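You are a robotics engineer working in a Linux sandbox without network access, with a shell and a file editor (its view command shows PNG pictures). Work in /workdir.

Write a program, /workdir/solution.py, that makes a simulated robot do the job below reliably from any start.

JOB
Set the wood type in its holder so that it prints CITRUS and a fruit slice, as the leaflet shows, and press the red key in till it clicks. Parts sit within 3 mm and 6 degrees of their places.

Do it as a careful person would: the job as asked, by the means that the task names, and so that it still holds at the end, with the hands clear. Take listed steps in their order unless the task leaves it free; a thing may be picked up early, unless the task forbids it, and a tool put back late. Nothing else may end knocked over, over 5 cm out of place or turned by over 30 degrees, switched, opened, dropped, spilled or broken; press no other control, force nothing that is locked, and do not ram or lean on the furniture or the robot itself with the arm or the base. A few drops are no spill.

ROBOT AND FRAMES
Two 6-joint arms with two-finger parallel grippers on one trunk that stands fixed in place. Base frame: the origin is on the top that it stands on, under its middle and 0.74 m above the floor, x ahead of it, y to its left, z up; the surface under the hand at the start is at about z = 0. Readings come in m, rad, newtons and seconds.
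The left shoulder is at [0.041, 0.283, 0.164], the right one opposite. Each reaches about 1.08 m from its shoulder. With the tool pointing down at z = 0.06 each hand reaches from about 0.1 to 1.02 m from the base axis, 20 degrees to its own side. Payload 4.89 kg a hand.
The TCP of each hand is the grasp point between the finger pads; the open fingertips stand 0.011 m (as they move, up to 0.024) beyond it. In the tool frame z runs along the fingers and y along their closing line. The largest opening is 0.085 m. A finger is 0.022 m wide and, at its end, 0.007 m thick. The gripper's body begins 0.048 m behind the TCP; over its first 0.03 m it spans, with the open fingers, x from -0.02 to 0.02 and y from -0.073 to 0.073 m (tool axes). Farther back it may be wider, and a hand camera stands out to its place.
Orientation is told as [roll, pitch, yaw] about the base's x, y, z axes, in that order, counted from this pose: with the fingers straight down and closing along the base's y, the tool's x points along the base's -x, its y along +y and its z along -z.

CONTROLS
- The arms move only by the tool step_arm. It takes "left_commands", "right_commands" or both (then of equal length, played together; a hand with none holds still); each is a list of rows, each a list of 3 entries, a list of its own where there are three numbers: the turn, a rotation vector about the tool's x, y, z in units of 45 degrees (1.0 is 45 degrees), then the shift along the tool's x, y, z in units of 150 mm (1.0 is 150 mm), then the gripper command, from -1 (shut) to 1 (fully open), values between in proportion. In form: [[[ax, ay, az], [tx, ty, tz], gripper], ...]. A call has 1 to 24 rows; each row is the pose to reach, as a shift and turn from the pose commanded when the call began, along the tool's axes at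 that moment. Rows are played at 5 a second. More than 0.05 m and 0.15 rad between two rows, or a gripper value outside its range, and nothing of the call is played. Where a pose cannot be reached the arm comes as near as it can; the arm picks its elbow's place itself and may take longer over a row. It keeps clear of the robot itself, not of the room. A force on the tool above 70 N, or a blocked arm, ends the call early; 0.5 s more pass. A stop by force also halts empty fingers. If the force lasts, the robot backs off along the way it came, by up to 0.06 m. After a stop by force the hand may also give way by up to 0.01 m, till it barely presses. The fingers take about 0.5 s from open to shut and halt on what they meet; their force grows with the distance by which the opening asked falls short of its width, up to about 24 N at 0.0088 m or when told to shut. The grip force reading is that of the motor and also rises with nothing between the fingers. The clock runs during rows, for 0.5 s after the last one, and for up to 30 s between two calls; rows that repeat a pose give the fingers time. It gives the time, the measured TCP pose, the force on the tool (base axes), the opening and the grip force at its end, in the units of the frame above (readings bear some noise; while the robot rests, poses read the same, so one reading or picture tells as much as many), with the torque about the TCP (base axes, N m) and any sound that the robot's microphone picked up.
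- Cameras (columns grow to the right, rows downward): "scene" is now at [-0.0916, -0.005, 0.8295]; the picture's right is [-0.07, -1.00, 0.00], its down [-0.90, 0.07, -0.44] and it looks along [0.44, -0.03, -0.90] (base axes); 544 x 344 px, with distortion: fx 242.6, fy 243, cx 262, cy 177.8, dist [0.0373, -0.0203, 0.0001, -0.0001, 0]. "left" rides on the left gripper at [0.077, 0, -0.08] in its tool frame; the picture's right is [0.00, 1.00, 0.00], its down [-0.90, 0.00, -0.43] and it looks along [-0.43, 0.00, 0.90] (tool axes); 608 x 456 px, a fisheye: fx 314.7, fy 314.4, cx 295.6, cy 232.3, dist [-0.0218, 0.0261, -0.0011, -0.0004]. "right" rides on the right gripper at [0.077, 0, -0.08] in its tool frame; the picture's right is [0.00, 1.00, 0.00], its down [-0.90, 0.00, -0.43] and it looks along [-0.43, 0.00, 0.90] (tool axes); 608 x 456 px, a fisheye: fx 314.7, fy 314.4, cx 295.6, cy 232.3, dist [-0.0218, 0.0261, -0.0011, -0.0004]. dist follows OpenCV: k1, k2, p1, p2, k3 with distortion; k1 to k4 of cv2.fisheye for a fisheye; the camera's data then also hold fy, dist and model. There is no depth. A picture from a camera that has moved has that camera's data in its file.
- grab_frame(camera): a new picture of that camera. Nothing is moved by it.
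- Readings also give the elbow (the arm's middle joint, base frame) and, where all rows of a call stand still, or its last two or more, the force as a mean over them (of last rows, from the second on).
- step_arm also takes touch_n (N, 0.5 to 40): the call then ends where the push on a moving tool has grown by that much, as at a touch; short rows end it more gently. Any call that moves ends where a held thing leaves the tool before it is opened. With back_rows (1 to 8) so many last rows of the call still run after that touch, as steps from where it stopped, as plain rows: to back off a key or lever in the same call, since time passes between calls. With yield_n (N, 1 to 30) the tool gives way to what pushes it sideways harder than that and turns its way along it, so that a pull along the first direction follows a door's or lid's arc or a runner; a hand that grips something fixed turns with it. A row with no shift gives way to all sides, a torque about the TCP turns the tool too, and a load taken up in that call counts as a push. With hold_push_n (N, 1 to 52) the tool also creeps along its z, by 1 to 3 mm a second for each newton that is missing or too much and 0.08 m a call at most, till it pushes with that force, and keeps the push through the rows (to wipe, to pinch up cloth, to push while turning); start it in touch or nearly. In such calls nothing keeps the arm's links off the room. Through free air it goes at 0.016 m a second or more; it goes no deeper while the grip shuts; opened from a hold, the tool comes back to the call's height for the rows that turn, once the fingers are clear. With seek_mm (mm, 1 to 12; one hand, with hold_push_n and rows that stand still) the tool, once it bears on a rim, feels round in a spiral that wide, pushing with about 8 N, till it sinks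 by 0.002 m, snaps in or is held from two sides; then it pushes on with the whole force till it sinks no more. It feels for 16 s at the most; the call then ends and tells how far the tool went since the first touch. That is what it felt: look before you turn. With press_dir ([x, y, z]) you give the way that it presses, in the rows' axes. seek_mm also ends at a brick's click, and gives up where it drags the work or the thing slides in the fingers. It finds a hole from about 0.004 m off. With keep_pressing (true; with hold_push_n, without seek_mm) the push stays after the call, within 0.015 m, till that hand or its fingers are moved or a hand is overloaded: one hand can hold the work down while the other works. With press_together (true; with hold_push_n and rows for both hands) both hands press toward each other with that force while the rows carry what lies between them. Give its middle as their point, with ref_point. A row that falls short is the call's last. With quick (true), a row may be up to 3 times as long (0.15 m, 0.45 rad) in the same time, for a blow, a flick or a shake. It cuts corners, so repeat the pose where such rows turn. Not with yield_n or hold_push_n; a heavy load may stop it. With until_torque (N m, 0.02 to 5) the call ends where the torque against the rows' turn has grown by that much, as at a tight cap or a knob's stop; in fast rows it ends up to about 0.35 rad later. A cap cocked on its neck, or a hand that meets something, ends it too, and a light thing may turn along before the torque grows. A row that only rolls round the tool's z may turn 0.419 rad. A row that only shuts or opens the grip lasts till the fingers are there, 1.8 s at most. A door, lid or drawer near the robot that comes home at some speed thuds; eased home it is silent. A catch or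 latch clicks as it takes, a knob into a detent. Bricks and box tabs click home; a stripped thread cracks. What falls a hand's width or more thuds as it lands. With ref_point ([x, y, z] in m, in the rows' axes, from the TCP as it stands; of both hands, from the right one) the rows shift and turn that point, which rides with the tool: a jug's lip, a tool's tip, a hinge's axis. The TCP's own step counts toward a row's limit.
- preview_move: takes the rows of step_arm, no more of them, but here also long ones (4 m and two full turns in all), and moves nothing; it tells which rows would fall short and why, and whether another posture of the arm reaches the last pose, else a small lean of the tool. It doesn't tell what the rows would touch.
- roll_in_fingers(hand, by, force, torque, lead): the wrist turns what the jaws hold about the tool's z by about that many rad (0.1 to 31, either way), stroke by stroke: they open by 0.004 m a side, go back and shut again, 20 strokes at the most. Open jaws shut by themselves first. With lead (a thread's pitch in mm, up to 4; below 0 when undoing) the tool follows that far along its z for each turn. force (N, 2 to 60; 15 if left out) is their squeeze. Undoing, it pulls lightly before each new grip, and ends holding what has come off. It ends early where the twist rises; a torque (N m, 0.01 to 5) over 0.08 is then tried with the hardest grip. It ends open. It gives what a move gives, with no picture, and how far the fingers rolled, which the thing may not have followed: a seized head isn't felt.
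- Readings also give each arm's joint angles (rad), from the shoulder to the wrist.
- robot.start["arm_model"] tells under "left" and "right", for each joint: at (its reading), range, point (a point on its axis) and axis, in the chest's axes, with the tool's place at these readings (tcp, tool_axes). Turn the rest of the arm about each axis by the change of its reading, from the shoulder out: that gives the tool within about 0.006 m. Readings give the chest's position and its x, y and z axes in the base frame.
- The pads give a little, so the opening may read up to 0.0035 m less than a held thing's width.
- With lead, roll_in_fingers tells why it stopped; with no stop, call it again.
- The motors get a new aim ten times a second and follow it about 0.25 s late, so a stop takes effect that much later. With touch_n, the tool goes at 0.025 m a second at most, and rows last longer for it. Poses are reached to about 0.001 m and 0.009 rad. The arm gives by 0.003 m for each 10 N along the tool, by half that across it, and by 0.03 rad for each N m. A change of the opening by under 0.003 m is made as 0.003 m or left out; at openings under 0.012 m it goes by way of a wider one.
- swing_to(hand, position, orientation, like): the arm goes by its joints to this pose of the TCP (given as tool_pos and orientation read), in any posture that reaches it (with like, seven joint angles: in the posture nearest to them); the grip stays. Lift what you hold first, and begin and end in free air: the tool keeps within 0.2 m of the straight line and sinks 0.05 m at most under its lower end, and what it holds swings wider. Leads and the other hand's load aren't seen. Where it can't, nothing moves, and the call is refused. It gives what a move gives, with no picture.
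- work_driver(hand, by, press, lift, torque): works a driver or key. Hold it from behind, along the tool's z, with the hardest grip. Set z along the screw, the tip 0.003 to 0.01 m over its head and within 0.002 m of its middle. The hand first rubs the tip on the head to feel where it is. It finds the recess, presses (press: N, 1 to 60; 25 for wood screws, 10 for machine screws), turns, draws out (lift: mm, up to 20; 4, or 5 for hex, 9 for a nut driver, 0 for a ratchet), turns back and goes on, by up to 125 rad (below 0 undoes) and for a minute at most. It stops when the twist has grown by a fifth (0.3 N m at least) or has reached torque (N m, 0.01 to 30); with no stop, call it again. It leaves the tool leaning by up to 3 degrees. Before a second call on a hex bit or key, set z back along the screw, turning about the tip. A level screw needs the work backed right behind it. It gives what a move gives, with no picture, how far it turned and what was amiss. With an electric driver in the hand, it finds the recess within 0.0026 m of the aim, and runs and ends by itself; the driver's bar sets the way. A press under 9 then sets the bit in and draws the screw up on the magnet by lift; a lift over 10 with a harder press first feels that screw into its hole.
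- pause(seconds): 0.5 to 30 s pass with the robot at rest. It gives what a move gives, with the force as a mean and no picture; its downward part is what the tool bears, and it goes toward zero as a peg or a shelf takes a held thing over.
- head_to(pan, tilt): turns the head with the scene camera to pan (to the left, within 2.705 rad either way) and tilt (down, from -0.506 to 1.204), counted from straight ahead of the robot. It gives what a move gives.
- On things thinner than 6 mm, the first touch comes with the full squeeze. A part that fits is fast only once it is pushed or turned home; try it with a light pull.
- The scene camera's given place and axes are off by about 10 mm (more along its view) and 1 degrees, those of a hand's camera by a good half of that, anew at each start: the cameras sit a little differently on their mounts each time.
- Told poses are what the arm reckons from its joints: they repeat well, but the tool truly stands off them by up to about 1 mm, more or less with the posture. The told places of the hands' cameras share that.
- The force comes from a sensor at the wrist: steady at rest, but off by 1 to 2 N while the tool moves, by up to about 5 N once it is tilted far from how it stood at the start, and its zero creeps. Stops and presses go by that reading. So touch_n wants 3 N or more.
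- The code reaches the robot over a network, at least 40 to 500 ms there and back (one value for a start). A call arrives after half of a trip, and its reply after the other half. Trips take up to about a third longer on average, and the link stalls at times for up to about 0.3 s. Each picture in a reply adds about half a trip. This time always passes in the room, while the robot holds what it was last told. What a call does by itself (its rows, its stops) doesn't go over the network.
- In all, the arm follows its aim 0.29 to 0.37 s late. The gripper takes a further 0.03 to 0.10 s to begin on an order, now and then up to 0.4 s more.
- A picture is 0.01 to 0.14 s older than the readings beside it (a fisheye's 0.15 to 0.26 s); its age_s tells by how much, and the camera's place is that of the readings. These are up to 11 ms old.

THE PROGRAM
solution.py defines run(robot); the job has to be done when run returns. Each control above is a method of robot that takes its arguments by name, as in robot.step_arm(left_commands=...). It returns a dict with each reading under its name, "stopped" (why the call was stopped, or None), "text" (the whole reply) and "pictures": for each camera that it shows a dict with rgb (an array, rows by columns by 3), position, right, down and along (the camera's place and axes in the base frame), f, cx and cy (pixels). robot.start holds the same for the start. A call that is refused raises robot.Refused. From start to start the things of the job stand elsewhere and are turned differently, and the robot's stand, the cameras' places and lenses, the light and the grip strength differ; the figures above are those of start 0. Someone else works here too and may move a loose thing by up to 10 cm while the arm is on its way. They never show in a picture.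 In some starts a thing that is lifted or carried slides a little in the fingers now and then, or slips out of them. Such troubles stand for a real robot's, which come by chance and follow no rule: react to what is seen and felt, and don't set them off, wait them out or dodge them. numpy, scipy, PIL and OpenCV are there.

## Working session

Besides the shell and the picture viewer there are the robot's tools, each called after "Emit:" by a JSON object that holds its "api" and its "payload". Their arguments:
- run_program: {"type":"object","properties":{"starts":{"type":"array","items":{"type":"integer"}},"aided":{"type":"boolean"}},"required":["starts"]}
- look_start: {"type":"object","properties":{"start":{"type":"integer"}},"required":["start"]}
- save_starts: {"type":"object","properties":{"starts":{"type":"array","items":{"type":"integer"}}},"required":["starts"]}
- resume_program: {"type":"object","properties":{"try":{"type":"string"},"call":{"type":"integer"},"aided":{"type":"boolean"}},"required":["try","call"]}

Start 0 reads:
clock: 0.0
left_tool_pos: [0.5149, 0.2223, 0.3525]
left_orientation: [-0.002, 0.002, 0.0]
left_wrist_force: [0.0, 0.0, 0.0]
left_wrist_torque: [0.0, 0.0, 0.0]
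left_opening: 0.0853
left_grasp_force: 0.1
left_joint angles: [0.136, -0.033, 0.0, 1.59, 1.555, 1.569, 0.134]
left_elbow: [0.0447, 0.4149, 0.5889]
right_tool_pos: [0.5978, -0.2581, 0.2939]
right_orientation: [0.0, 0.0, 0.002]
right_wrist_force: [0.0, 0.0, 0.0]
right_wrist_torque: [0.0, 0.0, 0.0]
right_opening: 0.0853
right_grasp_force: 0.1
right_joint angles: [0.051, 0.133, 0.0, 1.564, 1.696, 1.571, 0.051]
right_elbow: [0.1161, -0.4099, 0.585]
chest position: [-0.0001, 0.0, 0.164]
chest axes: [[1.0, 0.0002, 0.0], [-0.0002, 1.0, 0.0], [0.0, 0.0, 1.0]]
head pan, tilt: [-0.073, 1.117]
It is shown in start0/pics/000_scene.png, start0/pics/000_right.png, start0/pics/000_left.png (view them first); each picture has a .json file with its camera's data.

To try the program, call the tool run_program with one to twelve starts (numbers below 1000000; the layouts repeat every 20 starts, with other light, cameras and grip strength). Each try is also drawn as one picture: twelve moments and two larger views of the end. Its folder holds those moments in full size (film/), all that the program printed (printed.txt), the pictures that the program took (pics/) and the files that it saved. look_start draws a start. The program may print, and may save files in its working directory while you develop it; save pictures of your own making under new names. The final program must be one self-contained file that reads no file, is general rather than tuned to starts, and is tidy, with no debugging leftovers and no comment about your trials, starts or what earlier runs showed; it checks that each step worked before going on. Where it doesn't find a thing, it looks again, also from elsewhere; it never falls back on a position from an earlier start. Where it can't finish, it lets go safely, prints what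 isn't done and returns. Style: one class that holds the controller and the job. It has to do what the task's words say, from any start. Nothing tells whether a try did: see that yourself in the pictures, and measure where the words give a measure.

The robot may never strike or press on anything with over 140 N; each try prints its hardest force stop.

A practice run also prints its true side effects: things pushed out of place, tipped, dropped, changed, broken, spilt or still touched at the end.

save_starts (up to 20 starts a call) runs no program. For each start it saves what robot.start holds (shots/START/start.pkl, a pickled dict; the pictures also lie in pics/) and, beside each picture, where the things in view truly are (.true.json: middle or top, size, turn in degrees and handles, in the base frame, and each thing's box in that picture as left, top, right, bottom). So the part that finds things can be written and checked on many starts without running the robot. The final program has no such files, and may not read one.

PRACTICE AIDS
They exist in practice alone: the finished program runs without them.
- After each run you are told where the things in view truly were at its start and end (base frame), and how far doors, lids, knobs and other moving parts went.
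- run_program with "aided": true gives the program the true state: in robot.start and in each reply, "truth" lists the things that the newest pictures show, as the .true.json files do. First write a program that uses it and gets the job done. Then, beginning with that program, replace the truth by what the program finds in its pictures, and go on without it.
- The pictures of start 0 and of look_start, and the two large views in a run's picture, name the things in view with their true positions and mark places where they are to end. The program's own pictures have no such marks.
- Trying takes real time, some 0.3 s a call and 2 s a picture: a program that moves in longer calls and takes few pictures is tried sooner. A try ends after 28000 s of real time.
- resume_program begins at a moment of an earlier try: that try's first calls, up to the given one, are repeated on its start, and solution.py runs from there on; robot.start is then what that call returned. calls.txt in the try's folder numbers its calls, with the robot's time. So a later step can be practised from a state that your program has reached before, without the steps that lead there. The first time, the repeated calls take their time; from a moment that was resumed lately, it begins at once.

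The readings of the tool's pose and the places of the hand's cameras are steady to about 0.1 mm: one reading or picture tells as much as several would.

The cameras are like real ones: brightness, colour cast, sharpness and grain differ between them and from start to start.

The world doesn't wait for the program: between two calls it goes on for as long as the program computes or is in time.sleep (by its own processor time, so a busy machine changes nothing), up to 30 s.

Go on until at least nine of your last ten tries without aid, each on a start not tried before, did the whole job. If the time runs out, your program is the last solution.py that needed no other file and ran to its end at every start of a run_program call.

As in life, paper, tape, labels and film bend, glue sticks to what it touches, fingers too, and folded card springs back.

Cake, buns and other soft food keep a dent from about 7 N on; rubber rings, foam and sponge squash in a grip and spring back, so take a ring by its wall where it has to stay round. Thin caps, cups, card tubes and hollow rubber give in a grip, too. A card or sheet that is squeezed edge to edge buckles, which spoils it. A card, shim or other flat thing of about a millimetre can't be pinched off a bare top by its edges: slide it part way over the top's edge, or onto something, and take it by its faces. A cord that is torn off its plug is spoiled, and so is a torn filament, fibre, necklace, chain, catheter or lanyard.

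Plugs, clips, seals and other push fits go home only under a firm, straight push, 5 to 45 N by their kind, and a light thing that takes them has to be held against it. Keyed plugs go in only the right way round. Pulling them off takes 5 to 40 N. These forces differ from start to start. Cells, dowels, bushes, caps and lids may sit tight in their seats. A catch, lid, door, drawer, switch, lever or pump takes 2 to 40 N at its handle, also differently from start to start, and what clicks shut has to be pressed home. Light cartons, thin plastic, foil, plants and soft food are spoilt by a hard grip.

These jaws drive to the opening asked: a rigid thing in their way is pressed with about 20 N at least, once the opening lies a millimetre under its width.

```bash
cd /workdir; ls -laR . | head -50; cat start0/pics/*.json; nproc; free -g; python3 -V; pip list 2>/dev/null
```

```text
.:
total 16
drwxr-xr-x  4 agent agent 4096 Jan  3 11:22 .
drwxr-xr-x 22 root  root  4096 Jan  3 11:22 ..
drwxr-xr-x  2 agent agent 4096 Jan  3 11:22 pics
drwxr-xr-x  3 agent agent 4096 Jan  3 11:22 start0

./pics:
total 8
drwxr-xr-x 2 agent agent 4096 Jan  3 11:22 .
drwxr-xr-x 4 agent agent 4096 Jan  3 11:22 ..

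./start0:
total 12
drwxr-xr-x 3 agent agent 4096 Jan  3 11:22 .
drwxr-xr-x 4 agent agent 4096 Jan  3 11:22 ..
drwxr-xr-x 2 agent agent 4096 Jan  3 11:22 pics

./start0/pics:
total 1108
drwxr-xr-x 2 agent agent   4096 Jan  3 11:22 .
drwxr-xr-x 3 agent agent   4096 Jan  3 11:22 ..
-rw-r--r-- 1 agent agent    273 Jan  1  1970 000_left.json
-rw-r--r-- 1 agent agent 420523 Jan  1  1970 000_left.png
-rw-r--r-- 1 agent agent    274 Jan  1  1970 000_right.json
-rw-r--r-- 1 agent agent 419506 Jan  1  1970 000_right.png
-rw-r--r-- 1 agent agent    279 Jan  1  1970 000_scene.json
-rw-r--r-- 1 agent agent 268450 Jan  1  1970 000_scene.png
{"position": [0.4393, 0.2217, 0.433], "right": [0.0022, 1.0, -0.0002], "down": [0.9037, -0.0019, 0.4281], "along": [0.428, -0.0012, -0.9037], "f": 314.7, "cx": 295.6, "cy": 232.3, "fy": 314.4, "dist": [-0.0218, 0.0261, -0.0011, -0.0004], "model": "fisheye", "age_s": 0.204}{"position": [0.5199, -0.2569, 0.374], "right": [-0.0001, 1.0, 0.0006], "down": [0.9032, -0.0002, 0.4292], "along": [0.4292, 0.0006, -0.9032], "f": 314.7, "cx": 295.6, "cy": 232.3, "fy": 314.4, "dist": [-0.0218, 0.0261, -0.0011, -0.0004], "model": "fisheye", "age_s": 0.235}{"position": [-0.0916, -0.005, 0.8295], "right": [-0.0724, -0.9974, 0.0], "down": [-0.8966, 0.0651, -0.4381], "along": [0.4369, -0.0317, -0.8989], "f": 242.6, "cx": 262.0, "cy": 177.8, "fy": 243.0, "dist": [0.0373, -0.0203, 0.0001, -0.0001, 0], "model": "radial", "age_s": 0.024}2
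               total        used        free      shared  buff/cache   available
Mem:               3           0           3           0           0           3
Swap:              0           0           0
Python 3.13.15
```

View /workdir/start0/pics/000_scene.png

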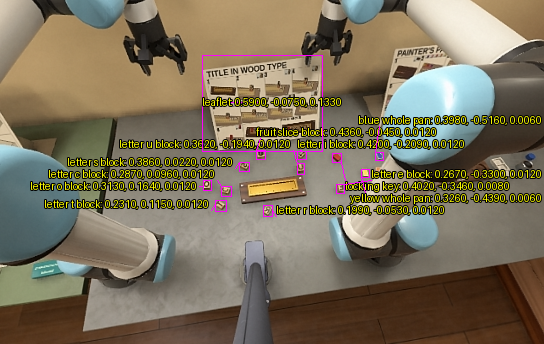

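View /workdir/start0/pics/000_right.png

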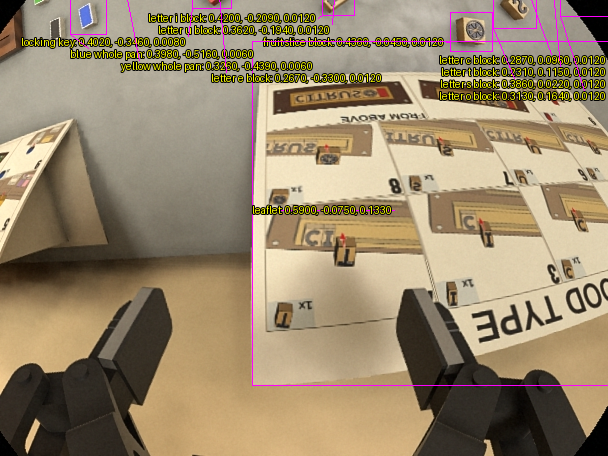

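View /workdir/start0/pics/000_left.png

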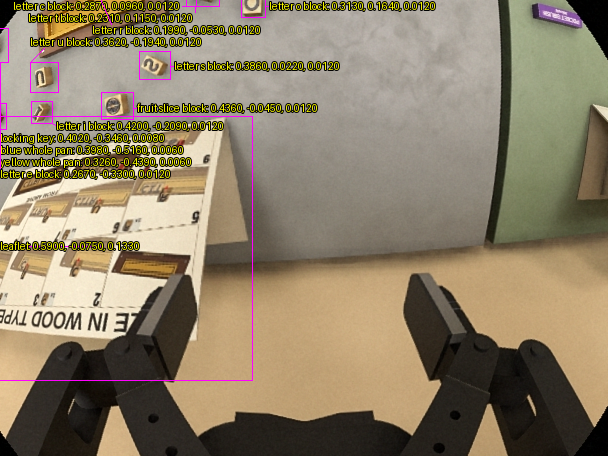

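Emit:
{"api": "save_starts", "payload": {"starts": [0,1,2,3,4,5,6,7,8,9,10,11,12,13,14,15,16,17,18,19]}}

```text
shots/0: start.pkl, pics/000_scene.true.json, pics/000_right.true.json, pics/000_left.true.json
shots/1: start.pkl, pics/000_scene.true.json, pics/000_right.true.json, pics/000_left.true.json
shots/2: start.pkl, pics/000_scene.true.json, pics/000_right.true.json, pics/000_left.true.json
shots/3: start.pkl, pics/000_scene.true.json, pics/000_right.true.json, pics/000_left.true.json
shots/4: start.pkl, pics/000_scene.true.json, pics/000_right.true.json, pics/000_left.true.json
shots/5: start.pkl, pics/000_scene.true.json, pics/000_right.true.json, pics/000_left.true.json
shots/6: start.pkl, pics/000_scene.true.json, pics/000_right.true.json, pics/000_left.true.json
shots/7: start.pkl, pics/000_scene.true.json, pics/000_right.true.json, pics/000_left.true.json
shots/8: start.pkl, pics/000_scene.true.json, pics/000_right.true.json, pics/000_left.true.json
shots/9: start.pkl, pics/000_scene.true.json, pics/000_right.true.json, pics/000_left.true.json
shots/10: start.pkl, pics/000_scene.true.json, pics/000_right.true.json, pics/000_left.true.json
shots/11: start.pkl, pics/000_scene.true.json, pics/000_right.true.json, pics/000_left.true.json
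shots/12: start.pkl, pics/000_scene.true.json, pics/000_right.true.json, pics/000_left.true.json
shots/13: start.pkl, pics/000_scene.true.json, pics/000_right.true.json, pics/000_left.true.json
shots/14: start.pkl, pics/000_scene.true.json, pics/000_right.true.json, pics/000_left.true.json
shots/15: start.pkl, pics/000_scene.true.json, pics/000_right.true.json, pics/000_left.true.json
shots/16: start.pkl, pics/000_scene.true.json, pics/000_right.true.json, pics/000_left.true.json
shots/17: start.pkl, pics/000_scene.true.json, pics/000_right.true.json, pics/000_left.true.json
shots/18: start.pkl, pics/000_scene.true.json, pics/000_right.true.json, pics/000_left.true.json
shots/19: start.pkl, pics/000_scene.true.json, pics/000_right.true.json, pics/000_left.true.json
```

Emit:
{"api": "look_start", "payload": {"start": 1}}

```text
clock: 0.0
left_tool_pos: [0.5366, 0.1649, 0.3504]
left_orientation: [0.0, 0.0, 0.0]
left_wrist_force: [0.0, 0.0, 0.0]
left_wrist_torque: [0.0, 0.0, 0.0]
left_opening: 0.0853
left_grasp_force: 0.0
left_joint angles: [0.241, 0.075, 0.0, 1.485, 1.559, 1.571, 0.241]
left_elbow: [0.0891, 0.4061, 0.588]
right_tool_pos: [0.6307, -0.399, 0.3382]
right_orientation: [0.0, 0.0, 0.0]
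right_wrist_force: [0.0, 0.0, 0.0]
right_wrist_torque: [0.0, 0.0, 0.0]
right_opening: 0.0853
right_grasp_force: 0.1
right_joint angles: [-0.199, 0.148, 0.0, 1.431, 1.581, 1.571, -0.201]
right_elbow: [0.1229, -0.426, 0.584]
chest position: [-0.0, 0.0, 0.1641]
chest axes: [[1.0, 0.0, 0.0], [0.0, 1.0, 0.0], [0.0, 0.0, 1.0]]
head pan, tilt: [-0.145, 1.114]
pictures: runs/002_start1/pics/000_scene.png, runs/002_start1/pics/000_right.png, runs/002_start1/pics/000_left.png
```

```bash
cd /workdir; ls -R shots/0 runs; cat shots/0/pics/000_scene.true.json; echo; python3 -c "
import pickle
d=pickle.load(open('shots/0/start.pkl','rb'))
for k,v in d.items():
    if k=='pictures':
        for c,p in v.items(): print(c,{a:(b if a!='rgb' else b.shape) for a,b in p.items()})
    else: print(k,v)
"; python3 -c "
import cv2, scipy, numpy, PIL; print(cv2.__version__, scipy.__version__, numpy.__version__, PIL.__version__)"; python3 -c "import matplotlib"; python3 -c "import torch"; python3 -c "import sklearn"; which gcc; fc-list | head; find / -name "*.ttf" 2>/dev/null | head
```

```text
runs:
002_start1

runs/002_start1:
pics

runs/002_start1/pics:
000_left.json
000_left.png
000_right.json
000_right.png
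000_scene.json
000_scene.png

shots/0:
pics
start.pkl

shots/0/pics:
000_left.json
000_left.png
000_left.true.json
000_right.json
000_right.png
000_right.true.json
000_scene.json
000_scene.png
000_scene.true.json
{"time_s": 0.0, "things": [{"name": "letter c block", "centre": [0.287, 0.096, 0.012], "size": [0.021, 0.03, 0.023], "yaw": 159.0, "tilt": 0, "foot_top_z": [0.0, 0.023], "box": [221, 186, 231, 196]}, {"name": "letter i block", "centre": [0.42, -0.209, 0.012], "size": [0.013, 0.03, 0.023], "yaw": 40.0, "tilt": 0, "foot_top_z": [0.0, 0.023], "box": [297, 151, 306, 159]}, {"name": "letter t block", "centre": [0.231, 0.115, 0.012], "size": [0.02, 0.03, 0.023], "yaw": -38.0, "tilt": 0, "foot_top_z": [0.0, 0.023], "box": [215, 200, 226, 211]}, {"name": "letter r block", "centre": [0.199, -0.053, 0.012], "size": [0.022, 0.03, 0.023], "yaw": -125.0, "tilt": 0, "foot_top_z": [0.0, 0.023], "box": [263, 205, 272, 216]}, {"name": "letter u block", "centre": [0.362, -0.194, 0.012], "size": [0.023, 0.03, 0.023], "yaw": -86.0, "tilt": 0, "foot_top_z": [0.0, 0.023], "box": [297, 163, 304, 174]}, {"name": "letter s block", "centre": [0.386, 0.022, 0.012], "size": [0.019, 0.03, 0.023], "yaw": 147.0, "tilt": 0, "foot_top_z": [0.0, 0.023], "box": [239, 162, 249, 171]}, {"name": "fruit slice block", "centre": [0.436, -0.045, 0.012], "size": [0.03, 0.03, 0.023], "yaw": 94.0, "tilt": 0, "foot_top_z": [0.0, 0.023], "box": [256, 150, 265, 159]}, {"name": "locking key", "centre": [0.402, -0.346, 0.008], "size": [0.016, 0.03, 0.02], "yaw": 130.0, "tilt": 90, "foot_top_z": [0.0, 0.016], "box": [332, 153, 341, 162]}, {"name": "leaflet", "centre": [0.59, -0.075, 0.133], "size": [0.42, 0.193, 0.265], "yaw": -84.0, "tilt": 0, "foot_top_z": [0.0, 0.265], "box": [202, 55, 322, 151]}, {"name": "letter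 o block", "centre": [0.313, 0.164, 0.012], "size": [0.024, 0.03, 0.023], "yaw": -91.0, "tilt": 0, "foot_top_z": [0.0, 0.023], "box": [203, 180, 211, 190]}, {"name": "blue whole pan", "centre": [0.398, -0.516, 0.006], "size": [0.019, 0.03, 0.012], "yaw": -79.0, "tilt": 0, "foot_top_z": [0.0, 0.012], "box": [375, 152, 383, 160]}, {"name": "yellow whole pan", "centre": [0.326, -0.439, 0.006], "size": [0.019, 0.03, 0.012], "yaw": -94.0, "tilt": 0, "foot_top_z": [0.0, 0.012], "box": [361, 169, 369, 177]}, {"name": "letter e block", "centre": [0.267, -0.33, 0.012], "size": [0.018, 0.03, 0.023], "yaw": -93.0, "tilt": 0, "foot_top_z": [0.0, 0.023], "box": [336, 184, 344, 193]}]}
stopped None
text clock: 0.0
left_tool_pos: [0.5149, 0.2223, 0.3525]
left_orientation: [-0.002, 0.002, 0.0]
left_wrist_force: [0.0, 0.0, 0.0]
left_wrist_torque: [0.0, 0.0, 0.0]
left_opening: 0.0853
left_grasp_force: 0.1
left_joint angles: [0.136, -0.033, 0.0, 1.59, 1.555, 1.569, 0.134]
left_elbow: [0.0447, 0.4149, 0.5889]
right_tool_pos: [0.5978, -0.2581, 0.2939]
right_orientation: [0.0, 0.0, 0.002]
right_wrist_force: [0.0, 0.0, 0.0]
right_wrist_torque: [0.0, 0.0, 0.0]
right_opening: 0.0853
right_grasp_force: 0.1
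right_joint angles: [0.051, 0.133, 0.0, 1.564, 1.696, 1.571, 0.051]
right_elbow: [0.1161, -0.4099, 0.585]
chest position: [-0.0001, 0.0, 0.164]
chest axes: [[1.0, 0.0002, 0.0], [-0.0002, 1.0, 0.0], [0.0, 0.0, 1.0]]
head pan, tilt: [-0.073, 1.117]
clock 0.0
left_tool_pos [0.5149, 0.2223, 0.3525]
left_orientation [-0.002, 0.002, 0.0]
left_wrist_force [0.0, 0.0, 0.0]
left_wrist_torque [0.0, 0.0, 0.0]
left_opening 0.0853
left_grasp_force 0.1
left_joint angles [0.136, -0.033, 0.0, 1.59, 1.555, 1.569, 0.134]
left_elbow [0.0447, 0.4149, 0.5889]
right_tool_pos [0.5978, -0.2581, 0.2939]
right_orientation [0.0, 0.0, 0.002]
right_wrist_force [0.0, 0.0, 0.0]
right_wrist_torque [0.0, 0.0, 0.0]
right_opening 0.0853
right_grasp_force 0.1
right_joint angles [0.051, 0.133, 0.0, 1.564, 1.696, 1.571, 0.051]
right_elbow [0.1161, -0.4099, 0.585]
chest position [-0.0001, 0.0, 0.164]
chest axes [[1.0, 0.0002, 0.0], [-0.0002, 1.0, 0.0], [0.0, 0.0, 1.0]]
head pan, tilt [-0.073, 1.117]
scene {'position': array([-0.0916, -0.005 ,  0.8295]), 'right': array([-0.0724, -0.9974,  0.    ]), 'down': array([-0.8966,  0.0651, -0.4381]), 'along': array([ 0.4369, -0.0317, -0.8989]), 'f': 242.6, 'cx': 262.0, 'cy': 177.8, 'fy': 243.0, 'dist': array([ 0.0373, -0.0203,  0.0001, -0.0001,  0.    ]), 'model': 'radial', 'age_s': 0.024, 'rgb': (344, 544, 3)}
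right {'position': array([ 0.5199, -0.2569,  0.374 ]), 'right': array([-1.e-04,  1.e+00,  6.e-04]), 'down': array([ 9.032e-01, -2.000e-04,  4.292e-01]), 'along': array([ 4.292e-01,  6.000e-04, -9.032e-01]), 'f': 314.7, 'cx': 295.6, 'cy': 232.3, 'fy': 314.4, 'dist': array([-0.0218,  0.0261, -0.0011, -0.0004]), 'model': 'fisheye', 'age_s': 0.235, 'rgb': (456, 608, 3)}
left {'position': array([0.4393, 0.2217, 0.433 ]), 'right': array([ 2.2e-03,  1.0e+00, -2.0e-04]), 'down': array([ 0.9037, -0.0019,  0.4281]), 'along': array([ 0.428 , -0.0012, -0.9037]), 'f': 314.7, 'cx': 295.6, 'cy': 232.3, 'fy': 314.4, 'dist': array([-0.0218,  0.0261, -0.0011, -0.0004]), 'model': 'fisheye', 'age_s': 0.204, 'rgb': (456, 608, 3)}
arm_model {'left': {'at': [0.13579, -0.03368, 0.0, 1.58982, 1.55526, 1.56957, 0.13491], 'range': [[-2.96706, 2.96706], [-1.65806, 1.95477], [0.0, 0.0], [0.03491, 2.86234], [-1.15192, 4.76475], [-2.96706, 2.96706], [-3.05433, 3.05433]], 'point': [[0.06, 0.42, 0.0], [0.0413, 0.2833, 0.0], [0.0413, 0.2833, 0.0], [0.0449, 0.415, 0.4248], [0.4332, 0.362, 0.4306], [0.416, 0.2361, 0.4306], [0.515, 0.2225, 0.3305]], 'axis': [[0.0, 0.0, -1.0], [0.1353, 0.9908, 0.0], [0.0, 0.0, 0.0], [0.1353, 0.9908, 0.0], [-0.1353, -0.9908, 0.0], [0.9908, -0.1353, -0.0009], [0.001, 0.001, 1.0]], 'slides': [False, False, False, False, False, False, False], 'tcp': [0.5149, 0.2223, 0.1884], 'tool_axes': [[-1.0, 0.0009, 0.001], [0.0009, 1.0, -0.001], [-0.001, -0.001, -1.0]]}, 'right': {'at': [0.05114, 0.13299, 0.0, 1.56399, 1.69716, 1.5708, 0.05027], 'range': [[-2.96706, 2.96706], [-1.65806, 1.95477], [0.0, 0.0], [0.03491, 2.86234], [-1.15192, 4.76475], [-2.96706, 2.96706], [-3.05433, 3.05433]], 'point': [[0.06, -0.42, 0.0], [0.0529, -0.2822, 0.0], [0.0529, -0.2822, 0.0], [0.1159, -0.4101, 0.4213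], [0.5043, -0.3902, 0.372], [0.4978, -0.2634, 0.372], [0.5977, -0.2583, 0.272]], 'axis': [[0.0, 0.0, 1.0], [-0.0511, 0.9987, 0.0], [0.0, 0.0, 0.0], [-0.0511, 0.9987, 0.0], [0.0511, -0.9987, 0.0], [-0.9987, -0.0511, -0.0002], [0.0002, 0.0, -1.0]], 'slides': [False, False, False, False, False, False, False], 'tcp': [0.5977, -0.2583, 0.13], 'tool_axes': [[-1.0, -0.0009, -0.0002], [-0.0009, 1.0, 0.0], [0.0002, 0.0, -1.0]]}}
4.12.0 1.16.1 2.3.5 12.3.0
  File "<string>", line 1, in <module>
    import matplotlib
ModuleNotFoundError: No module named 'matplotlib'
Traceback (most recent call last):
  File "<string>", line 1, in <module>
    import torch
ModuleNotFoundError: No module named 'torch'
Traceback (most recent call last):
  File "<string>", line 1, in <module>
    import sklearn
ModuleNotFoundError: No module named 'sklearn'
which: no gcc in (/usr/local/sbin:/usr/local/bin:/usr/sbin:/usr/bin:/sbin:/bin)
bash: fc-list: command not found
```

View /workdir/runs/002_start1/pics/000_scene.png

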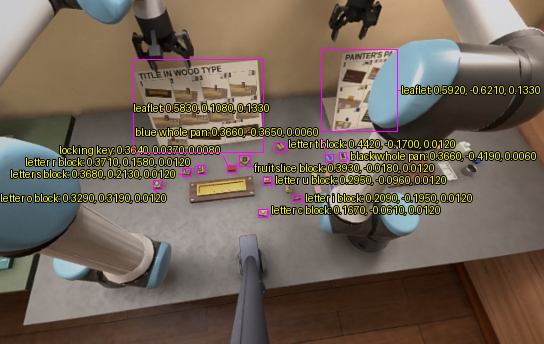

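```bash
cd /workdir; python3 -c "
import json,pickle
for s in range(20):
    T={}
    for c in ['scene','left','right']:
        for t in json.load(open(f'shots/{s}/pics/000_{c}.true.json'))['things']:
            T[t['name']+str(t['centre'][:2])]=t
    d=pickle.load(open(f'shots/{s}/start.pkl','rb'))
    print('---',s,d['left_tool_pos'],d['right_tool_pos'],d['head pan, tilt'],d['chest position'])
    print('; '.join(f\"{t['name'].replace('letter ','').replace(' block','')} {t['centre'][0]},{t['centre'][1]} y{t['yaw']:.0f}\"+(f' TILT{t[\"tilt\"]} z{t[\"centre\"][2]}' if t['tilt'] else '') for t in T.values()))
"
```

```text
--- 0 [0.5149, 0.2223, 0.3525] [0.5978, -0.2581, 0.2939] [-0.073, 1.117] [-0.0001, 0.0, 0.164]
c 0.287,0.096 y159; i 0.42,-0.209 y40; t 0.231,0.115 y-38; r 0.199,-0.053 y-125; u 0.362,-0.194 y-86; s 0.386,0.022 y147; fruit slice 0.436,-0.045 y94; locking key 0.402,-0.346 y130 TILT90 z0.008; leaflet 0.59,-0.075 y-84; o 0.313,0.164 y-91; blue whole pan 0.398,-0.516 y-79; yellow whole pan 0.326,-0.439 y-94; e 0.267,-0.33 y-93
--- 1 [0.5366, 0.1649, 0.3504] [0.6307, -0.399, 0.3382] [-0.145, 1.114] [-0.0, 0.0, 0.1641]
c 0.167,-0.061 y162; i 0.209,-0.195 y-175; t 0.442,-0.17 y-64; r 0.371,0.158 y94; u 0.295,-0.096 y-2; s 0.368,0.213 y-16; fruit slice 0.393,-0.018 y47; locking key 0.364,0.037 y176 TILT90 z0.008; leaflet 0.583,0.108 y-88; leaflet 0.592,-0.621 y-90; black whole pan 0.366,-0.419 y-92; blue whole pan 0.366,-0.365 y-83; o 0.329,0.319 y-95
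--- 2 [0.5133, 0.4017, 0.353] [0.4741, 0.006, 0.2618] [0.255, 1.176] [-0.0001, 0.0001, 0.1641]
c 0.329,0.317 y159; i 0.271,-0.156 y4; t 0.403,-0.052 y-64; r 0.385,0.14 y-163; u 0.316,-0.125 y84; s 0.324,0.104 y109; fruit slice 0.183,0.304 y-36; locking key 0.131,-0.084 y-79 TILT90 z0.008; leaflet 0.548,0.071 y-84; e 0.216,-0.201 y-95; o 0.277,0.292 y-93
--- 3 [0.5704, 0.3258, 0.3377] [0.6409, -0.2575, 0.2658] [-0.12, 1.155] [0.0, 0.0, 0.1638]
c 0.335,0.133 y-164; i 0.396,-0.207 y125; t 0.419,-0.089 y-81; r 0.387,0.158 y-162; u 0.127,0.017 y67; s 0.182,0.245 y100; fruit slice 0.397,-0.012 y107; locking key 0.348,-0.114 y8 TILT90 z0.008; leaflet 0.567,0.118 y-81; blue whole pan 0.386,-0.366 y-77; leaflet 0.637,-0.598 y-84; black whole pan 0.391,-0.419 y-86; yellow whole pan 0.312,-0.292 y-92; orange whole pan 0.318,-0.345 y-92; brown whole pan 0.323,-0.399 y-78; o 0.281,0.311 y-89
--- 4 [0.6417, 0.0833, 0.2463] [0.5841, -0.4624, 0.2694] [-0.197, 1.117] [0.0001, 0.0002, 0.164]
c 0.326,-0.089 y-22; i 0.235,-0.294 y169; t 0.161,-0.236 y-108; r 0.391,0.089 y18; u 0.401,-0.058 y96; s 0.338,-0.282 y-136; fruit slice 0.467,0.126 y-70; leaflet 0.564,-0.202 y-93; o 0.324,0.109 y-100; blue whole pan 0.302,-0.575 y-88; black whole pan 0.298,-0.629 y-97; yellow whole pan 0.243,-0.489 y-103; leaflet 0.506,-0.85 y-95; orange whole pan 0.239,-0.543 y-103
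--- 5 [0.5145, 0.2244, 0.2926] [0.5179, -0.2156, 0.2529] [-0.005, 1.161] [0.0, 0.0001, 0.1641]
c 0.253,0.203 y132; i 0.351,-0.087 y-147; t 0.379,-0.279 y-56; r 0.133,-0.016 y-117; u 0.33,0.029 y-138; s 0.352,-0.158 y160; fruit slice 0.244,0.259 y-105; locking key 0.181,-0.268 y-180 TILT90 z0.008; leaflet 0.526,-0.09 y-87; o 0.257,0.141 y-93; e 0.196,-0.352 y-95; yellow whole pan 0.252,-0.463 y-96
--- 6 [0.5456, 0.1328, 0.3388] [0.5401, -0.3036, 0.2608] [0.016, 1.038] [0.0001, -0.0001, 0.1641]
c 0.436,0.25 y-172; i 0.163,0.042 y152; t 0.291,-0.162 y156; r 0.341,0.201 y-70; u 0.387,-0.278 y-151; s 0.349,-0.178 y125; fruit slice 0.408,-0.095 y17; locking key 0.376,0.037 y145 TILT90 z0.008; leaflet 0.574,0.008 y-79; blue whole pan 0.403,-0.437 y-79; yellow whole pan 0.331,-0.361 y-94; black whole pan 0.407,-0.49 y-88; orange whole pan 0.335,-0.415 y-94; brown whole pan 0.339,-0.468 y-80; e 0.272,-0.252 y-93; pink whole pan 0.265,-0.366 y-83
--- 7 [0.5903, 0.3532, 0.3549] [0.5437, -0.1387, 0.2576] [0.328, 1.066] [0.0001, 0.0, 0.1641]
c 0.162,0.049 y144; i 0.316,-0.194 y-24; t 0.408,0.065 y-178; r 0.387,-0.075 y94; u 0.14,-0.01 y180; s 0.235,0.253 y72; fruit slice 0.262,0.205 y83; locking key 0.407,-0.258 y120 TILT90 z0.008; leaflet 0.586,-0.135 y-89; e 0.255,-0.247 y-102; yellow whole pan 0.296,-0.364 y-103; o 0.378,0.234 y-100; blue whole pan 0.355,-0.451 y-88
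--- 8 [0.5605, -0.019, 0.313] [0.4183, -0.493, 0.3515] [-0.302, 1.152] [-0.0, -0.0001, 0.1641]
c 0.279,0.083 y128; i 0.402,-0.12 y-76; t 0.048,-0.21 y-40; r 0.127,-0.019 y-151; u 0.399,-0.247 y-31; s 0.365,0.141 y37; fruit slice 0.087,-0.137 y28; locking key 0.103,-0.243 y75 TILT90 z0.008; leaflet 0.56,-0.1 y-97; blue whole pan 0.274,-0.55 y-89; black whole pan 0.268,-0.604 y-98; yellow whole pan 0.217,-0.462 y-104; orange whole pan 0.211,-0.516 y-104; brown whole pan 0.205,-0.57 y-90; o 0.311,0.134 y-101; green whole pan 0.2,-0.623 y-97
--- 9 [0.4425, 0.3448, 0.336] [0.5411, -0.152, 0.2613] [0.283, 1.108] [0.0, 0.0, 0.1641]
c 0.269,0.232 y110; i 0.122,0.062 y80; t 0.374,0.189 y34; r 0.04,0.209 y40; u 0.255,-0.225 y146; s 0.364,0.029 y-15; fruit slice 0.293,-0.006 y-150; locking key 0.177,-0.1 y136 TILT90 z0.008; leaflet 0.515,0.122 y-82; blue whole pan 0.352,-0.352 y-76; o 0.234,0.323 y-88; yellow whole pan 0.277,-0.28 y-91; black whole pan 0.359,-0.406 y-85; orange whole pan 0.284,-0.333 y-91; e 0.213,-0.173 y-90; brown whole pan 0.29,-0.387 y-77
--- 10 [0.5391, 0.156, 0.2835] [0.5751, -0.2078, 0.259] [0.152, 1.138] [0.0, 0.0, 0.1641]
c 0.347,-0.073 y-32; i 0.179,0.144 y73; t 0.137,-0.022 y109; r 0.403,0.024 y18; u 0.321,-0.209 y66; s 0.127,0.05 y-152; fruit slice 0.37,0.206 y-108; locking key 0.192,-0.153 y-81 TILT90 z0.008; leaflet 0.572,0.112 y-85; o 0.313,0.278 y-95; blue whole pan 0.354,-0.406 y-82; yellow whole pan 0.288,-0.326 y-98; orange whole pan 0.288,-0.38 y-98; e 0.236,-0.213 y-97; black whole pan 0.355,-0.46 y-92; brown whole pan 0.289,-0.434 y-83
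--- 11 [0.5516, 0.1019, 0.33] [0.6095, -0.4127, 0.2948] [0.061, 1.157] [-0.0001, 0.0002, 0.164]
c 0.258,0.22 y-109; i 0.407,-0.277 y126; t 0.427,-0.192 y-140; r 0.362,-0.031 y136; u 0.347,-0.12 y161; s 0.245,0.113 y-130; fruit slice 0.153,-0.109 y-38; locking key 0.328,-0.249 y160 TILT90 z0.008; leaflet 0.562,-0.036 y-88; blue whole pan 0.345,-0.511 y-81; leaflet 0.579,-0.761 y-88; o 0.289,0.171 y-93; black whole pan 0.347,-0.565 y-90; yellow whole pan 0.277,-0.432 y-97; orange whole pan 0.278,-0.486 y-97
--- 12 [0.5278, 0.2768, 0.326] [0.5302, -0.1825, 0.2722] [-0.049, 1.196] [-0.0002, -0.0001, 0.164]
c 0.216,0.286 y-12; i 0.145,0.032 y23; t 0.367,-0.256 y-156; r 0.312,0.171 y-101; u 0.35,-0.177 y-53; s 0.064,0.116 y49; fruit slice 0.31,0.238 y148; locking key 0.375,0.037 y101 TILT90 z0.008; leaflet 0.534,0.107 y-90; o 0.285,0.296 y-96; blue whole pan 0.305,-0.388 y-84; yellow whole pan 0.241,-0.306 y-100; e 0.193,-0.191 y-98; orange whole pan 0.24,-0.36 y-100; black whole pan 0.304,-0.442 y-93
--- 13 [0.542, 0.1435, 0.3103] [0.5057, -0.2426, 0.2821] [-0.26, 1.166] [-0.0001, -0.0001, 0.1641]
c 0.352,-0.154 y87; i 0.018,-0.087 y71; t 0.303,-0.058 y180; r 0.241,0.074 y34; u 0.133,-0.033 y-166; s 0.351,0.056 y140; fruit slice 0.369,0.167 y152; locking key 0.253,-0.29 y117 TILT90 z0.008; leaflet 0.542,-0.138 y-96; o 0.292,0.143 y-99; e 0.178,-0.341 y-101
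--- 14 [0.6474, 0.4025, 0.2815] [0.5435, -0.1398, 0.3004] [0.265, 1.112] [0.0, -0.0, 0.1639]
c 0.34,0.255 y130; i 0.212,-0.071 y-5; t 0.208,0.006 y34; r 0.427,0.012 y138; u 0.407,-0.057 y-21; s 0.178,0.078 y10; fruit slice 0.436,0.233 y-97; locking key 0.339,0.12 y-6 TILT90 z0.008; leaflet 0.587,-0.132 y-89; e 0.249,-0.286 y-101; o 0.363,0.198 y-99
--- 15 [0.4749, -0.0048, 0.2582] [0.4905, -0.4937, 0.3172] [-0.157, 1.194] [0.0001, 0.0001, 0.1642]
c 0.061,-0.086 y4; i 0.303,-0.33 y-56; t 0.124,-0.163 y-99; r 0.188,-0.041 y23; u 0.166,-0.368 y118; s 0.389,-0.021 y-70; fruit slice 0.395,0.274 y10; locking key 0.348,-0.253 y119 TILT90 z0.008; leaflet 0.536,-0.128 y-91; o 0.314,0.159 y-99; blue whole pan 0.308,-0.525 y-86; black whole pan 0.305,-0.579 y-95; leaflet 0.519,-0.795 y-94; orange whole pan 0.244,-0.494 y-102; yellow whole pan 0.248,-0.441 y-102; brown whole pan 0.241,-0.548 y-87
--- 16 [0.5224, 0.2048, 0.3331] [0.5542, -0.2623, 0.2823] [-0.188, 1.157] [-0.0001, -0.0001, 0.1641]
c 0.278,0.123 y69; i 0.402,-0.29 y-18; t 0.397,-0.088 y-14; r 0.418,-0.022 y-152; u 0.171,-0.068 y-20; s 0.127,0.139 y95; fruit slice 0.449,0.14 y-146; locking key 0.405,-0.232 y-163 TILT90 z0.008; leaflet 0.593,-0.138 y-93; o 0.349,0.101 y-98; e 0.242,-0.384 y-100
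--- 17 [0.5743, 0.1766, 0.2916] [0.5361, -0.3296, 0.334] [0.447, 1.15] [-0.0001, -0.0001, 0.164]
c 0.427,-0.041 y123; i 0.344,-0.183 y-175; t 0.402,-0.17 y3; r 0.422,0.122 y-106; u 0.179,-0.135 y-47; s 0.263,0.307 y-94; fruit slice 0.196,0.138 y58; locking key 0.358,0.103 y25 TILT90 z0.008; leaflet 0.582,0.026 y-90; blue whole pan 0.395,-0.427 y-79; black whole pan 0.399,-0.481 y-88; o 0.314,0.253 y-91; yellow whole pan 0.324,-0.35 y-94; orange whole pan 0.328,-0.404 y-94; brown whole pan 0.331,-0.458 y-80; green whole pan 0.335,-0.512 y-87
--- 18 [0.5498, 0.1116, 0.3191] [0.5525, -0.403, 0.2764] [0.094, 1.143] [-0.0001, -0.0002, 0.164]
c 0.123,0.198 y93; i 0.438,-0.096 y-154; t 0.381,-0.234 y-139; r 0.181,0.137 y61; u 0.331,-0.176 y42; s 0.201,-0.049 y111; fruit slice 0.175,0.017 y-162; locking key 0.203,-0.299 y92 TILT90 z0.008; leaflet 0.581,-0.039 y-87; blue whole pan 0.391,-0.456 y-80; black whole pan 0.394,-0.509 y-89; orange whole pan 0.324,-0.432 y-95; yellow whole pan 0.321,-0.378 y-95; brown whole pan 0.327,-0.486 y-81; leaflet 0.632,-0.699 y-87; green whole pan 0.33,-0.54 y-88
--- 19 [0.5756, 0.2678, 0.2665] [0.5223, -0.2057, 0.2791] [0.026, 1.138] [0.0, -0.0001, 0.164]
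c 0.433,0.228 y-1; i 0.446,-0.203 y-52; t 0.37,-0.212 y172; r 0.39,0.003 y110; u 0.333,-0.134 y144; s 0.099,-0.025 y1; fruit slice 0.318,0.188 y-175; locking key 0.336,-0.269 y57 TILT90 z0.008; leaflet 0.568,0.067 y-94; o 0.333,0.264 y-99; yellow whole pan 0.258,-0.335 y-103; blue whole pan 0.318,-0.42 y-87; e 0.216,-0.218 y-101; orange whole pan 0.254,-0.388 y-103; black whole pan 0.314,-0.474 y-96; pink whole pan 0.192,-0.329 y-92
```

```bash
cd /workdir; mkdir -p v; python3 -c "
import cv2,numpy as np
ims=[cv2.imread(f'shots/{s}/pics/000_scene.png') for s in range(20)]
for k in range(2):
    sub=ims[k*9:k*9+9]
    cv2.imwrite(f'v/scenes{k}.png',np.vstack([np.hstack(sub[i*3:i*3+3]) for i in range(3)]))
"
```

```text
(no output)
```

View /workdir/v/scenes0.png

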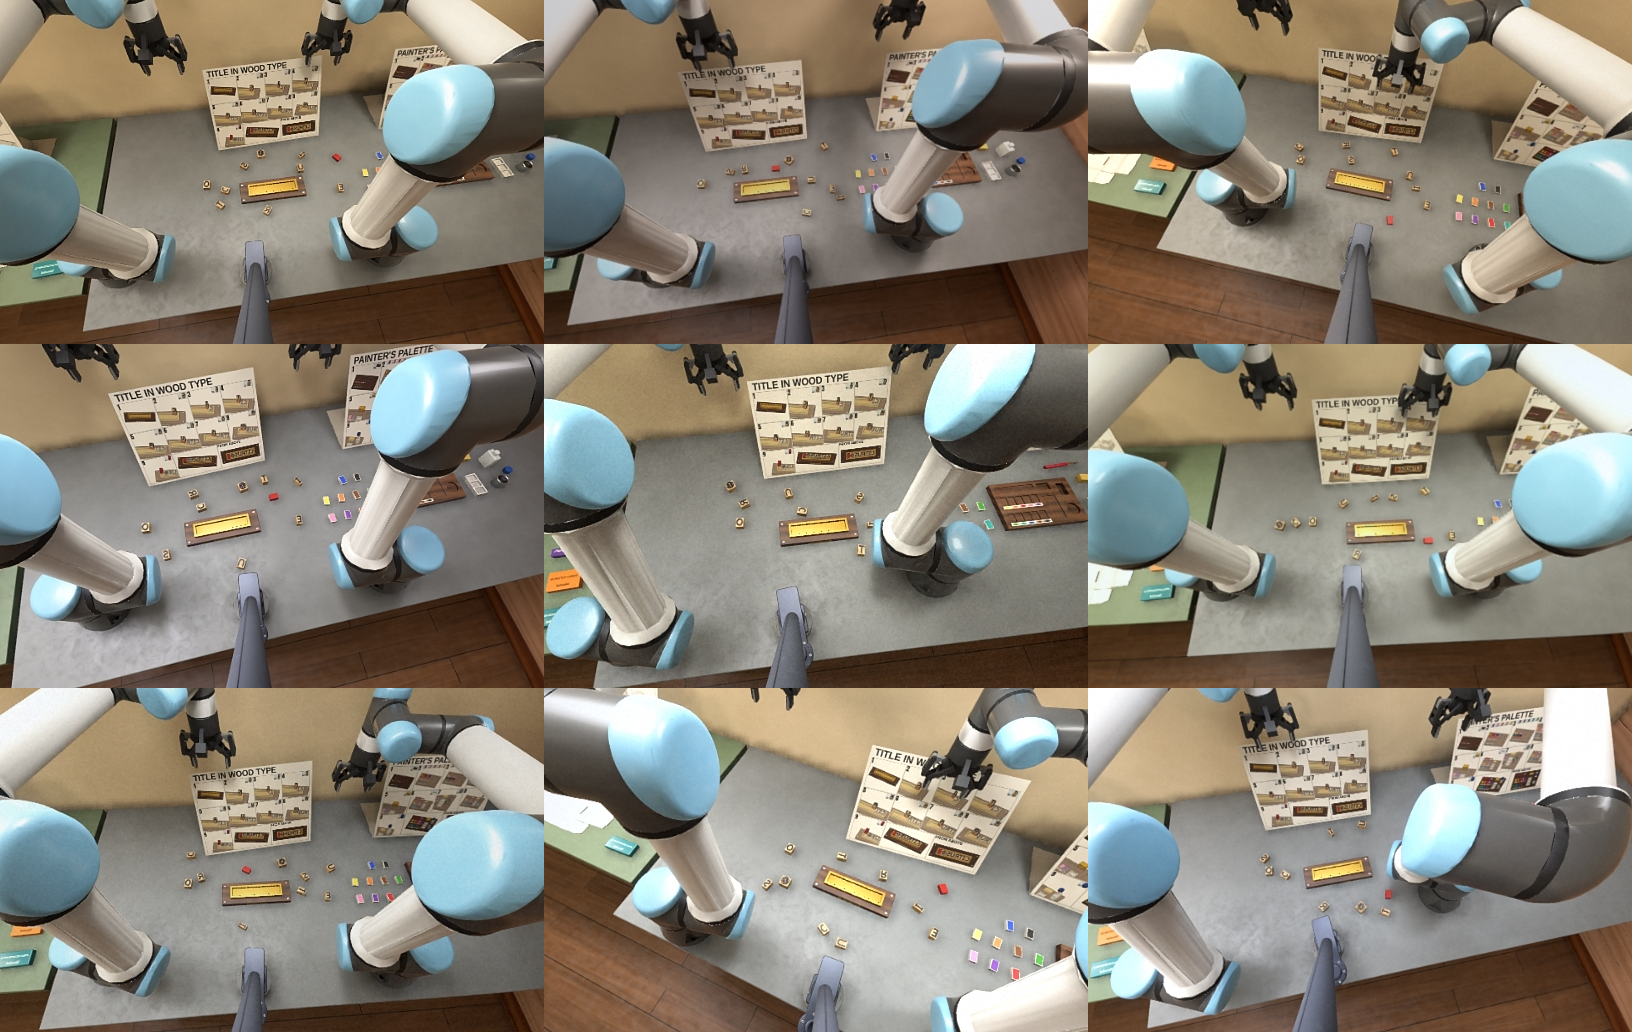

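```bash
cd /workdir; cat > lib.py <<'EOF'
import numpy as np, cv2, pickle, time
from scipy.spatial.transform import Rotation as Rot
R0 = np.diag([-1.0, 1.0, -1.0])
def rpy(r,p,y): return Rot.from_euler('xyz',[r,p,y]).as_matrix() @ R0
class Arm:
    def __init__(s, robot):
        s.robot=robot; s.last=robot.start; s.grip={'left':1.0,'right':1.0}
        s.n=0
    def pose(s,h):
        return np.array(s.last[h+'_tool_pos']), rpy(*s.last[h+'_orientation'])
    def move(s,h,p,R,grip=None,step=0.04,astep=0.13,**kw):
        if grip is not None: s.grip[h]=grip
        while True:
            p0,Ra=s.pose(h)
            d=Ra.T@(np.array(p)-p0); w=Rot.from_matrix(Ra.T@R).as_rotvec()
            n=max(1,int(np.ceil(max(np.linalg.norm(d)/step,np.linalg.norm(w)/astep))))
            rows=[[(w*k/n/(np.pi/4)).tolist(),(d*k/n/0.15).tolist(),s.grip[h]] for k in range(1,min(n,24)+1)]
            s.last=s.robot.step_arm(**{h+'_commands':rows},**kw)
            if n<=24 or s.last['stopped']: break
        p1,R1=s.pose(h)
        print(h,'move',np.round(p,4),'err',np.round(p1-p,4),np.round(Rot.from_matrix(R1@R.T).as_rotvec(),4),s.last['stopped'],s.last['clock'],list(s.last['pictures']))
        return s.last
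    def grab(s,c,name=None):
        r=s.robot.grab_frame(camera=c)
        pic=r['pictures'][c]
        if name:
            pickle.dump((pic,{k:v for k,v in r.items() if k!='pictures'}),open(name+'.pkl','wb'))
        return pic
EOF
cat lib.py > solution.py; cat >> solution.py <<'EOF'
def run(robot):
    a=Arm(robot)
    print(robot.start['truth'])
    h='right'
    a.move(h,[0.5,-0.258,0.33],rpy(0,0,0))
    r=a.move(h,[0.35,-0.1,0.25],rpy(0,0,0))
    print(r['text'])
    a.grab(h,'g0')
    a.move(h,[0.33,-0.075,0.2],rpy(0,-0.6,0))
    a.grab(h,'g1')
    for y in (-0.19,-0.075,0.04):
        a.move(h,[0.44,y,0.19],rpy(0,-0.7,0))
        a.grab(h,'g2_%.2f'%y)
        a.move(h,[0.42,y,0.09],rpy(0,-0.6,0))
        a.grab(h,'g3_%.2f'%y)
    a.move(h,[0.3,-0.07,0.15],rpy(0,0,0))
    a.grab(h,'g4')
    a.move(h,[0.3,-0.07,0.06],rpy(0,0,0))
    a.grab(h,'g5')
    a.move(h,[0.3,-0.07,0.06],rpy(0,0,np.pi/2))
    a.grab(h,'g6')
    r=robot.preview_move(right_commands=[[[0,0,1],[0,0,0],1]])
    print(r)
EOF
```

```text
(no output)
```

Emit:
{"api": "run_program", "payload": {"starts": [0], "aided": true}}

```text
start 0: the program ran to its end; ended at 29 s after 24 calls; force stops 0; side effects: none; picture: runs/003_start0/film.png
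truly, at the start (base frame, m): letter c block middle [0.287, 0.096, 0.012], turned 159.0 degrees; letter i block middle [0.42, -0.209, 0.012], turned 40.0 degrees; letter t block middle [0.231, 0.115, 0.012], turned -38.0 degrees; letter r block middle [0.199, -0.053, 0.012], turned -125.0 degrees; letter u block middle [0.362, -0.194, 0.012], turned -86.0 degrees; letter s block middle [0.386, 0.022, 0.012], turned 147.0 degrees; fruit slice block middle [0.436, -0.045, 0.012], turned 94.0 degrees; locking key middle [0.402, -0.346, 0.008], turned 130.0 degrees; leaflet middle [0.59, -0.075, 0.133], turned -84.0 degrees; letter o block middle [0.313, 0.164, 0.012], turned -91.0 degrees; blue whole pan middle [0.398, -0.516, 0.006], turned -79.0 degrees; yellow whole pan middle [0.326, -0.439, 0.006], turned -94.0 degrees; letter e block middle [0.267, -0.33, 0.012], turned -93.0 degrees
truly, at the end (base frame, m): letter c block middle [0.287, 0.096, 0.012], turned 159.0 degrees; letter i block middle [0.42, -0.209, 0.012], turned 40.0 degrees; letter t block middle [0.231, 0.115, 0.012], turned -38.0 degrees; letter r block middle [0.199, -0.053, 0.012], turned -125.0 degrees; letter u block middle [0.362, -0.194, 0.012], turned -86.0 degrees; letter s block middle [0.386, 0.022, 0.012], turned 147.0 degrees; fruit slice block middle [0.436, -0.045, 0.012], turned 94.0 degrees; locking key middle [0.402, -0.346, 0.008], turned 130.0 degrees; letter o block middle [0.313, 0.164, 0.012], turned -91.0 degrees; letter e block middle [0.267, -0.33, 0.012], turned -93.0 degrees; leaflet middle [0.59, -0.075, 0.133], turned -84.0 degrees; yellow whole pan middle [0.326, -0.439, 0.006], turned -94.0 degrees; pink whole pan middle [0.26, -0.444, 0.006], turned -83.0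 degrees; orange whole pan middle [0.33, -0.493, 0.006], turned -94.0 degrees; purple whole pan middle [0.264, -0.498, 0.006], turned -91.0 degrees
.42 0.04 0.09] err [-0.0004  0.0004 -0.0002] [-0.0017 -0.001  -0.0031] None 19.2 []
right move [ 0.3  -0.07  0.15] err [ 0.0002 -0.0008 -0.0001] [ 0.007 -0.002  0.005] None 21.6 []
right move [ 0.3  -0.07  0.06] err [ 0.0005 -0.0002  0.0003] [-0.005  0.005 -0.003] None 23.6 []
right move [ 0.3  -0.07  0.06] err [ 0.0002 -0.0004  0.    ] [-0.005  -0.003   0.0022] None 27.6 []
{'stopped': None, 'text': 'every row is in reach', 'every row is in reach': '', 'truth': [{'name': 'letter c block', 'centre': [0.287, 0.096, 0.012], 'size': [0.021, 0.03, 0.023], 'yaw': 159.0, 'tilt': 0, 'foot_top_z': [0.0, 0.023]}, {'name': 'letter i block', 'centre': [0.42, -0.209, 0.012], 'size': [0.013, 0.03, 0.023], 'yaw': 40.0, 'tilt': 0, 'foot_top_z': [0.0, 0.023]}, {'name': 'letter t block', 'centre': [0.231, 0.115, 0.012], 'size': [0.02, 0.03, 0.023], 'yaw': -38.0, 'tilt': 0, 'foot_top_z': [0.0, 0.023]}, {'name': 'letter r block', 'centre': [0.199, -0.053, 0.012], 'size': [0.022, 0.03, 0.023], 'yaw': -125.0, 'tilt': 0, 'foot_top_z': [0.0, 0.023]}, {'name': 'letter u block', 'centre': [0.362, -0.194, 0.012], 'size': [0.023, 0.03, 0.023], 'yaw': -86.0, 'tilt': 0, 'foot_top_z': [0.0, 0.023]}, {'name': 'letter s block', 'centre': [0.386, 0.022, 0.012], 'size': [0.019, 0.03, 0.023], 'yaw': 147.0, 'tilt': 0, 'foot_top_z': [0.0, 0.023]}, {'name': 'fruit slice block', 'centre': [0.436, -0.045, 0.012], 'size': [0.03, 0.03, 0.023], 'yaw': 94.0, 'tilt': 0, 'foot_top_z': [0.0, 0.023]}, {'name': 'locking key', 'centre': [0.402, -0.346, 0.008], 'size': [0.016, 0.03, 0.02], 'yaw': 130.0, 'tilt': 90, 'foot_top_z': [0.0, 0.016]}, {'name': 'letter o block', 'centre':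 [0.313, 0.164, 0.012], 'size': [0.024, 0.03, 0.023], 'yaw': -91.0, 'tilt': 0, 'foot_top_z': [0.0, 0.023]}, {'name': 'letter e block', 'centre': [0.267, -0.33, 0.012], 'size': [0.018, 0.03, 0.023], 'yaw': -93.0, 'tilt': 0, 'foot_top_z': [0.0, 0.023]}, {'name': 'leaflet', 'centre': [0.59, -0.075, 0.133], 'size': [0.42, 0.193, 0.265], 'yaw': -84.0, 'tilt': 0, 'foot_top_z': [0.0, 0.265]}, {'name': 'yellow whole pan', 'centre': [0.326, -0.439, 0.006], 'size': [0.019, 0.03, 0.012], 'yaw': -94.0, 'tilt': 0, 'foot_top_z': [0.0, 0.012]}, {'name': 'pink whole pan', 'centre': [0.26, -0.444, 0.006], 'size': [0.019, 0.03, 0.012], 'yaw': -83.0, 'tilt': 0, 'foot_top_z': [0.0, 0.012]}, {'name': 'orange whole pan', 'centre': [0.33, -0.493, 0.006], 'size': [0.019, 0.03, 0.012], 'yaw': -94.0, 'tilt': 0, 'foot_top_z': [0.0, 0.012]}], 'pictures': {}}
```

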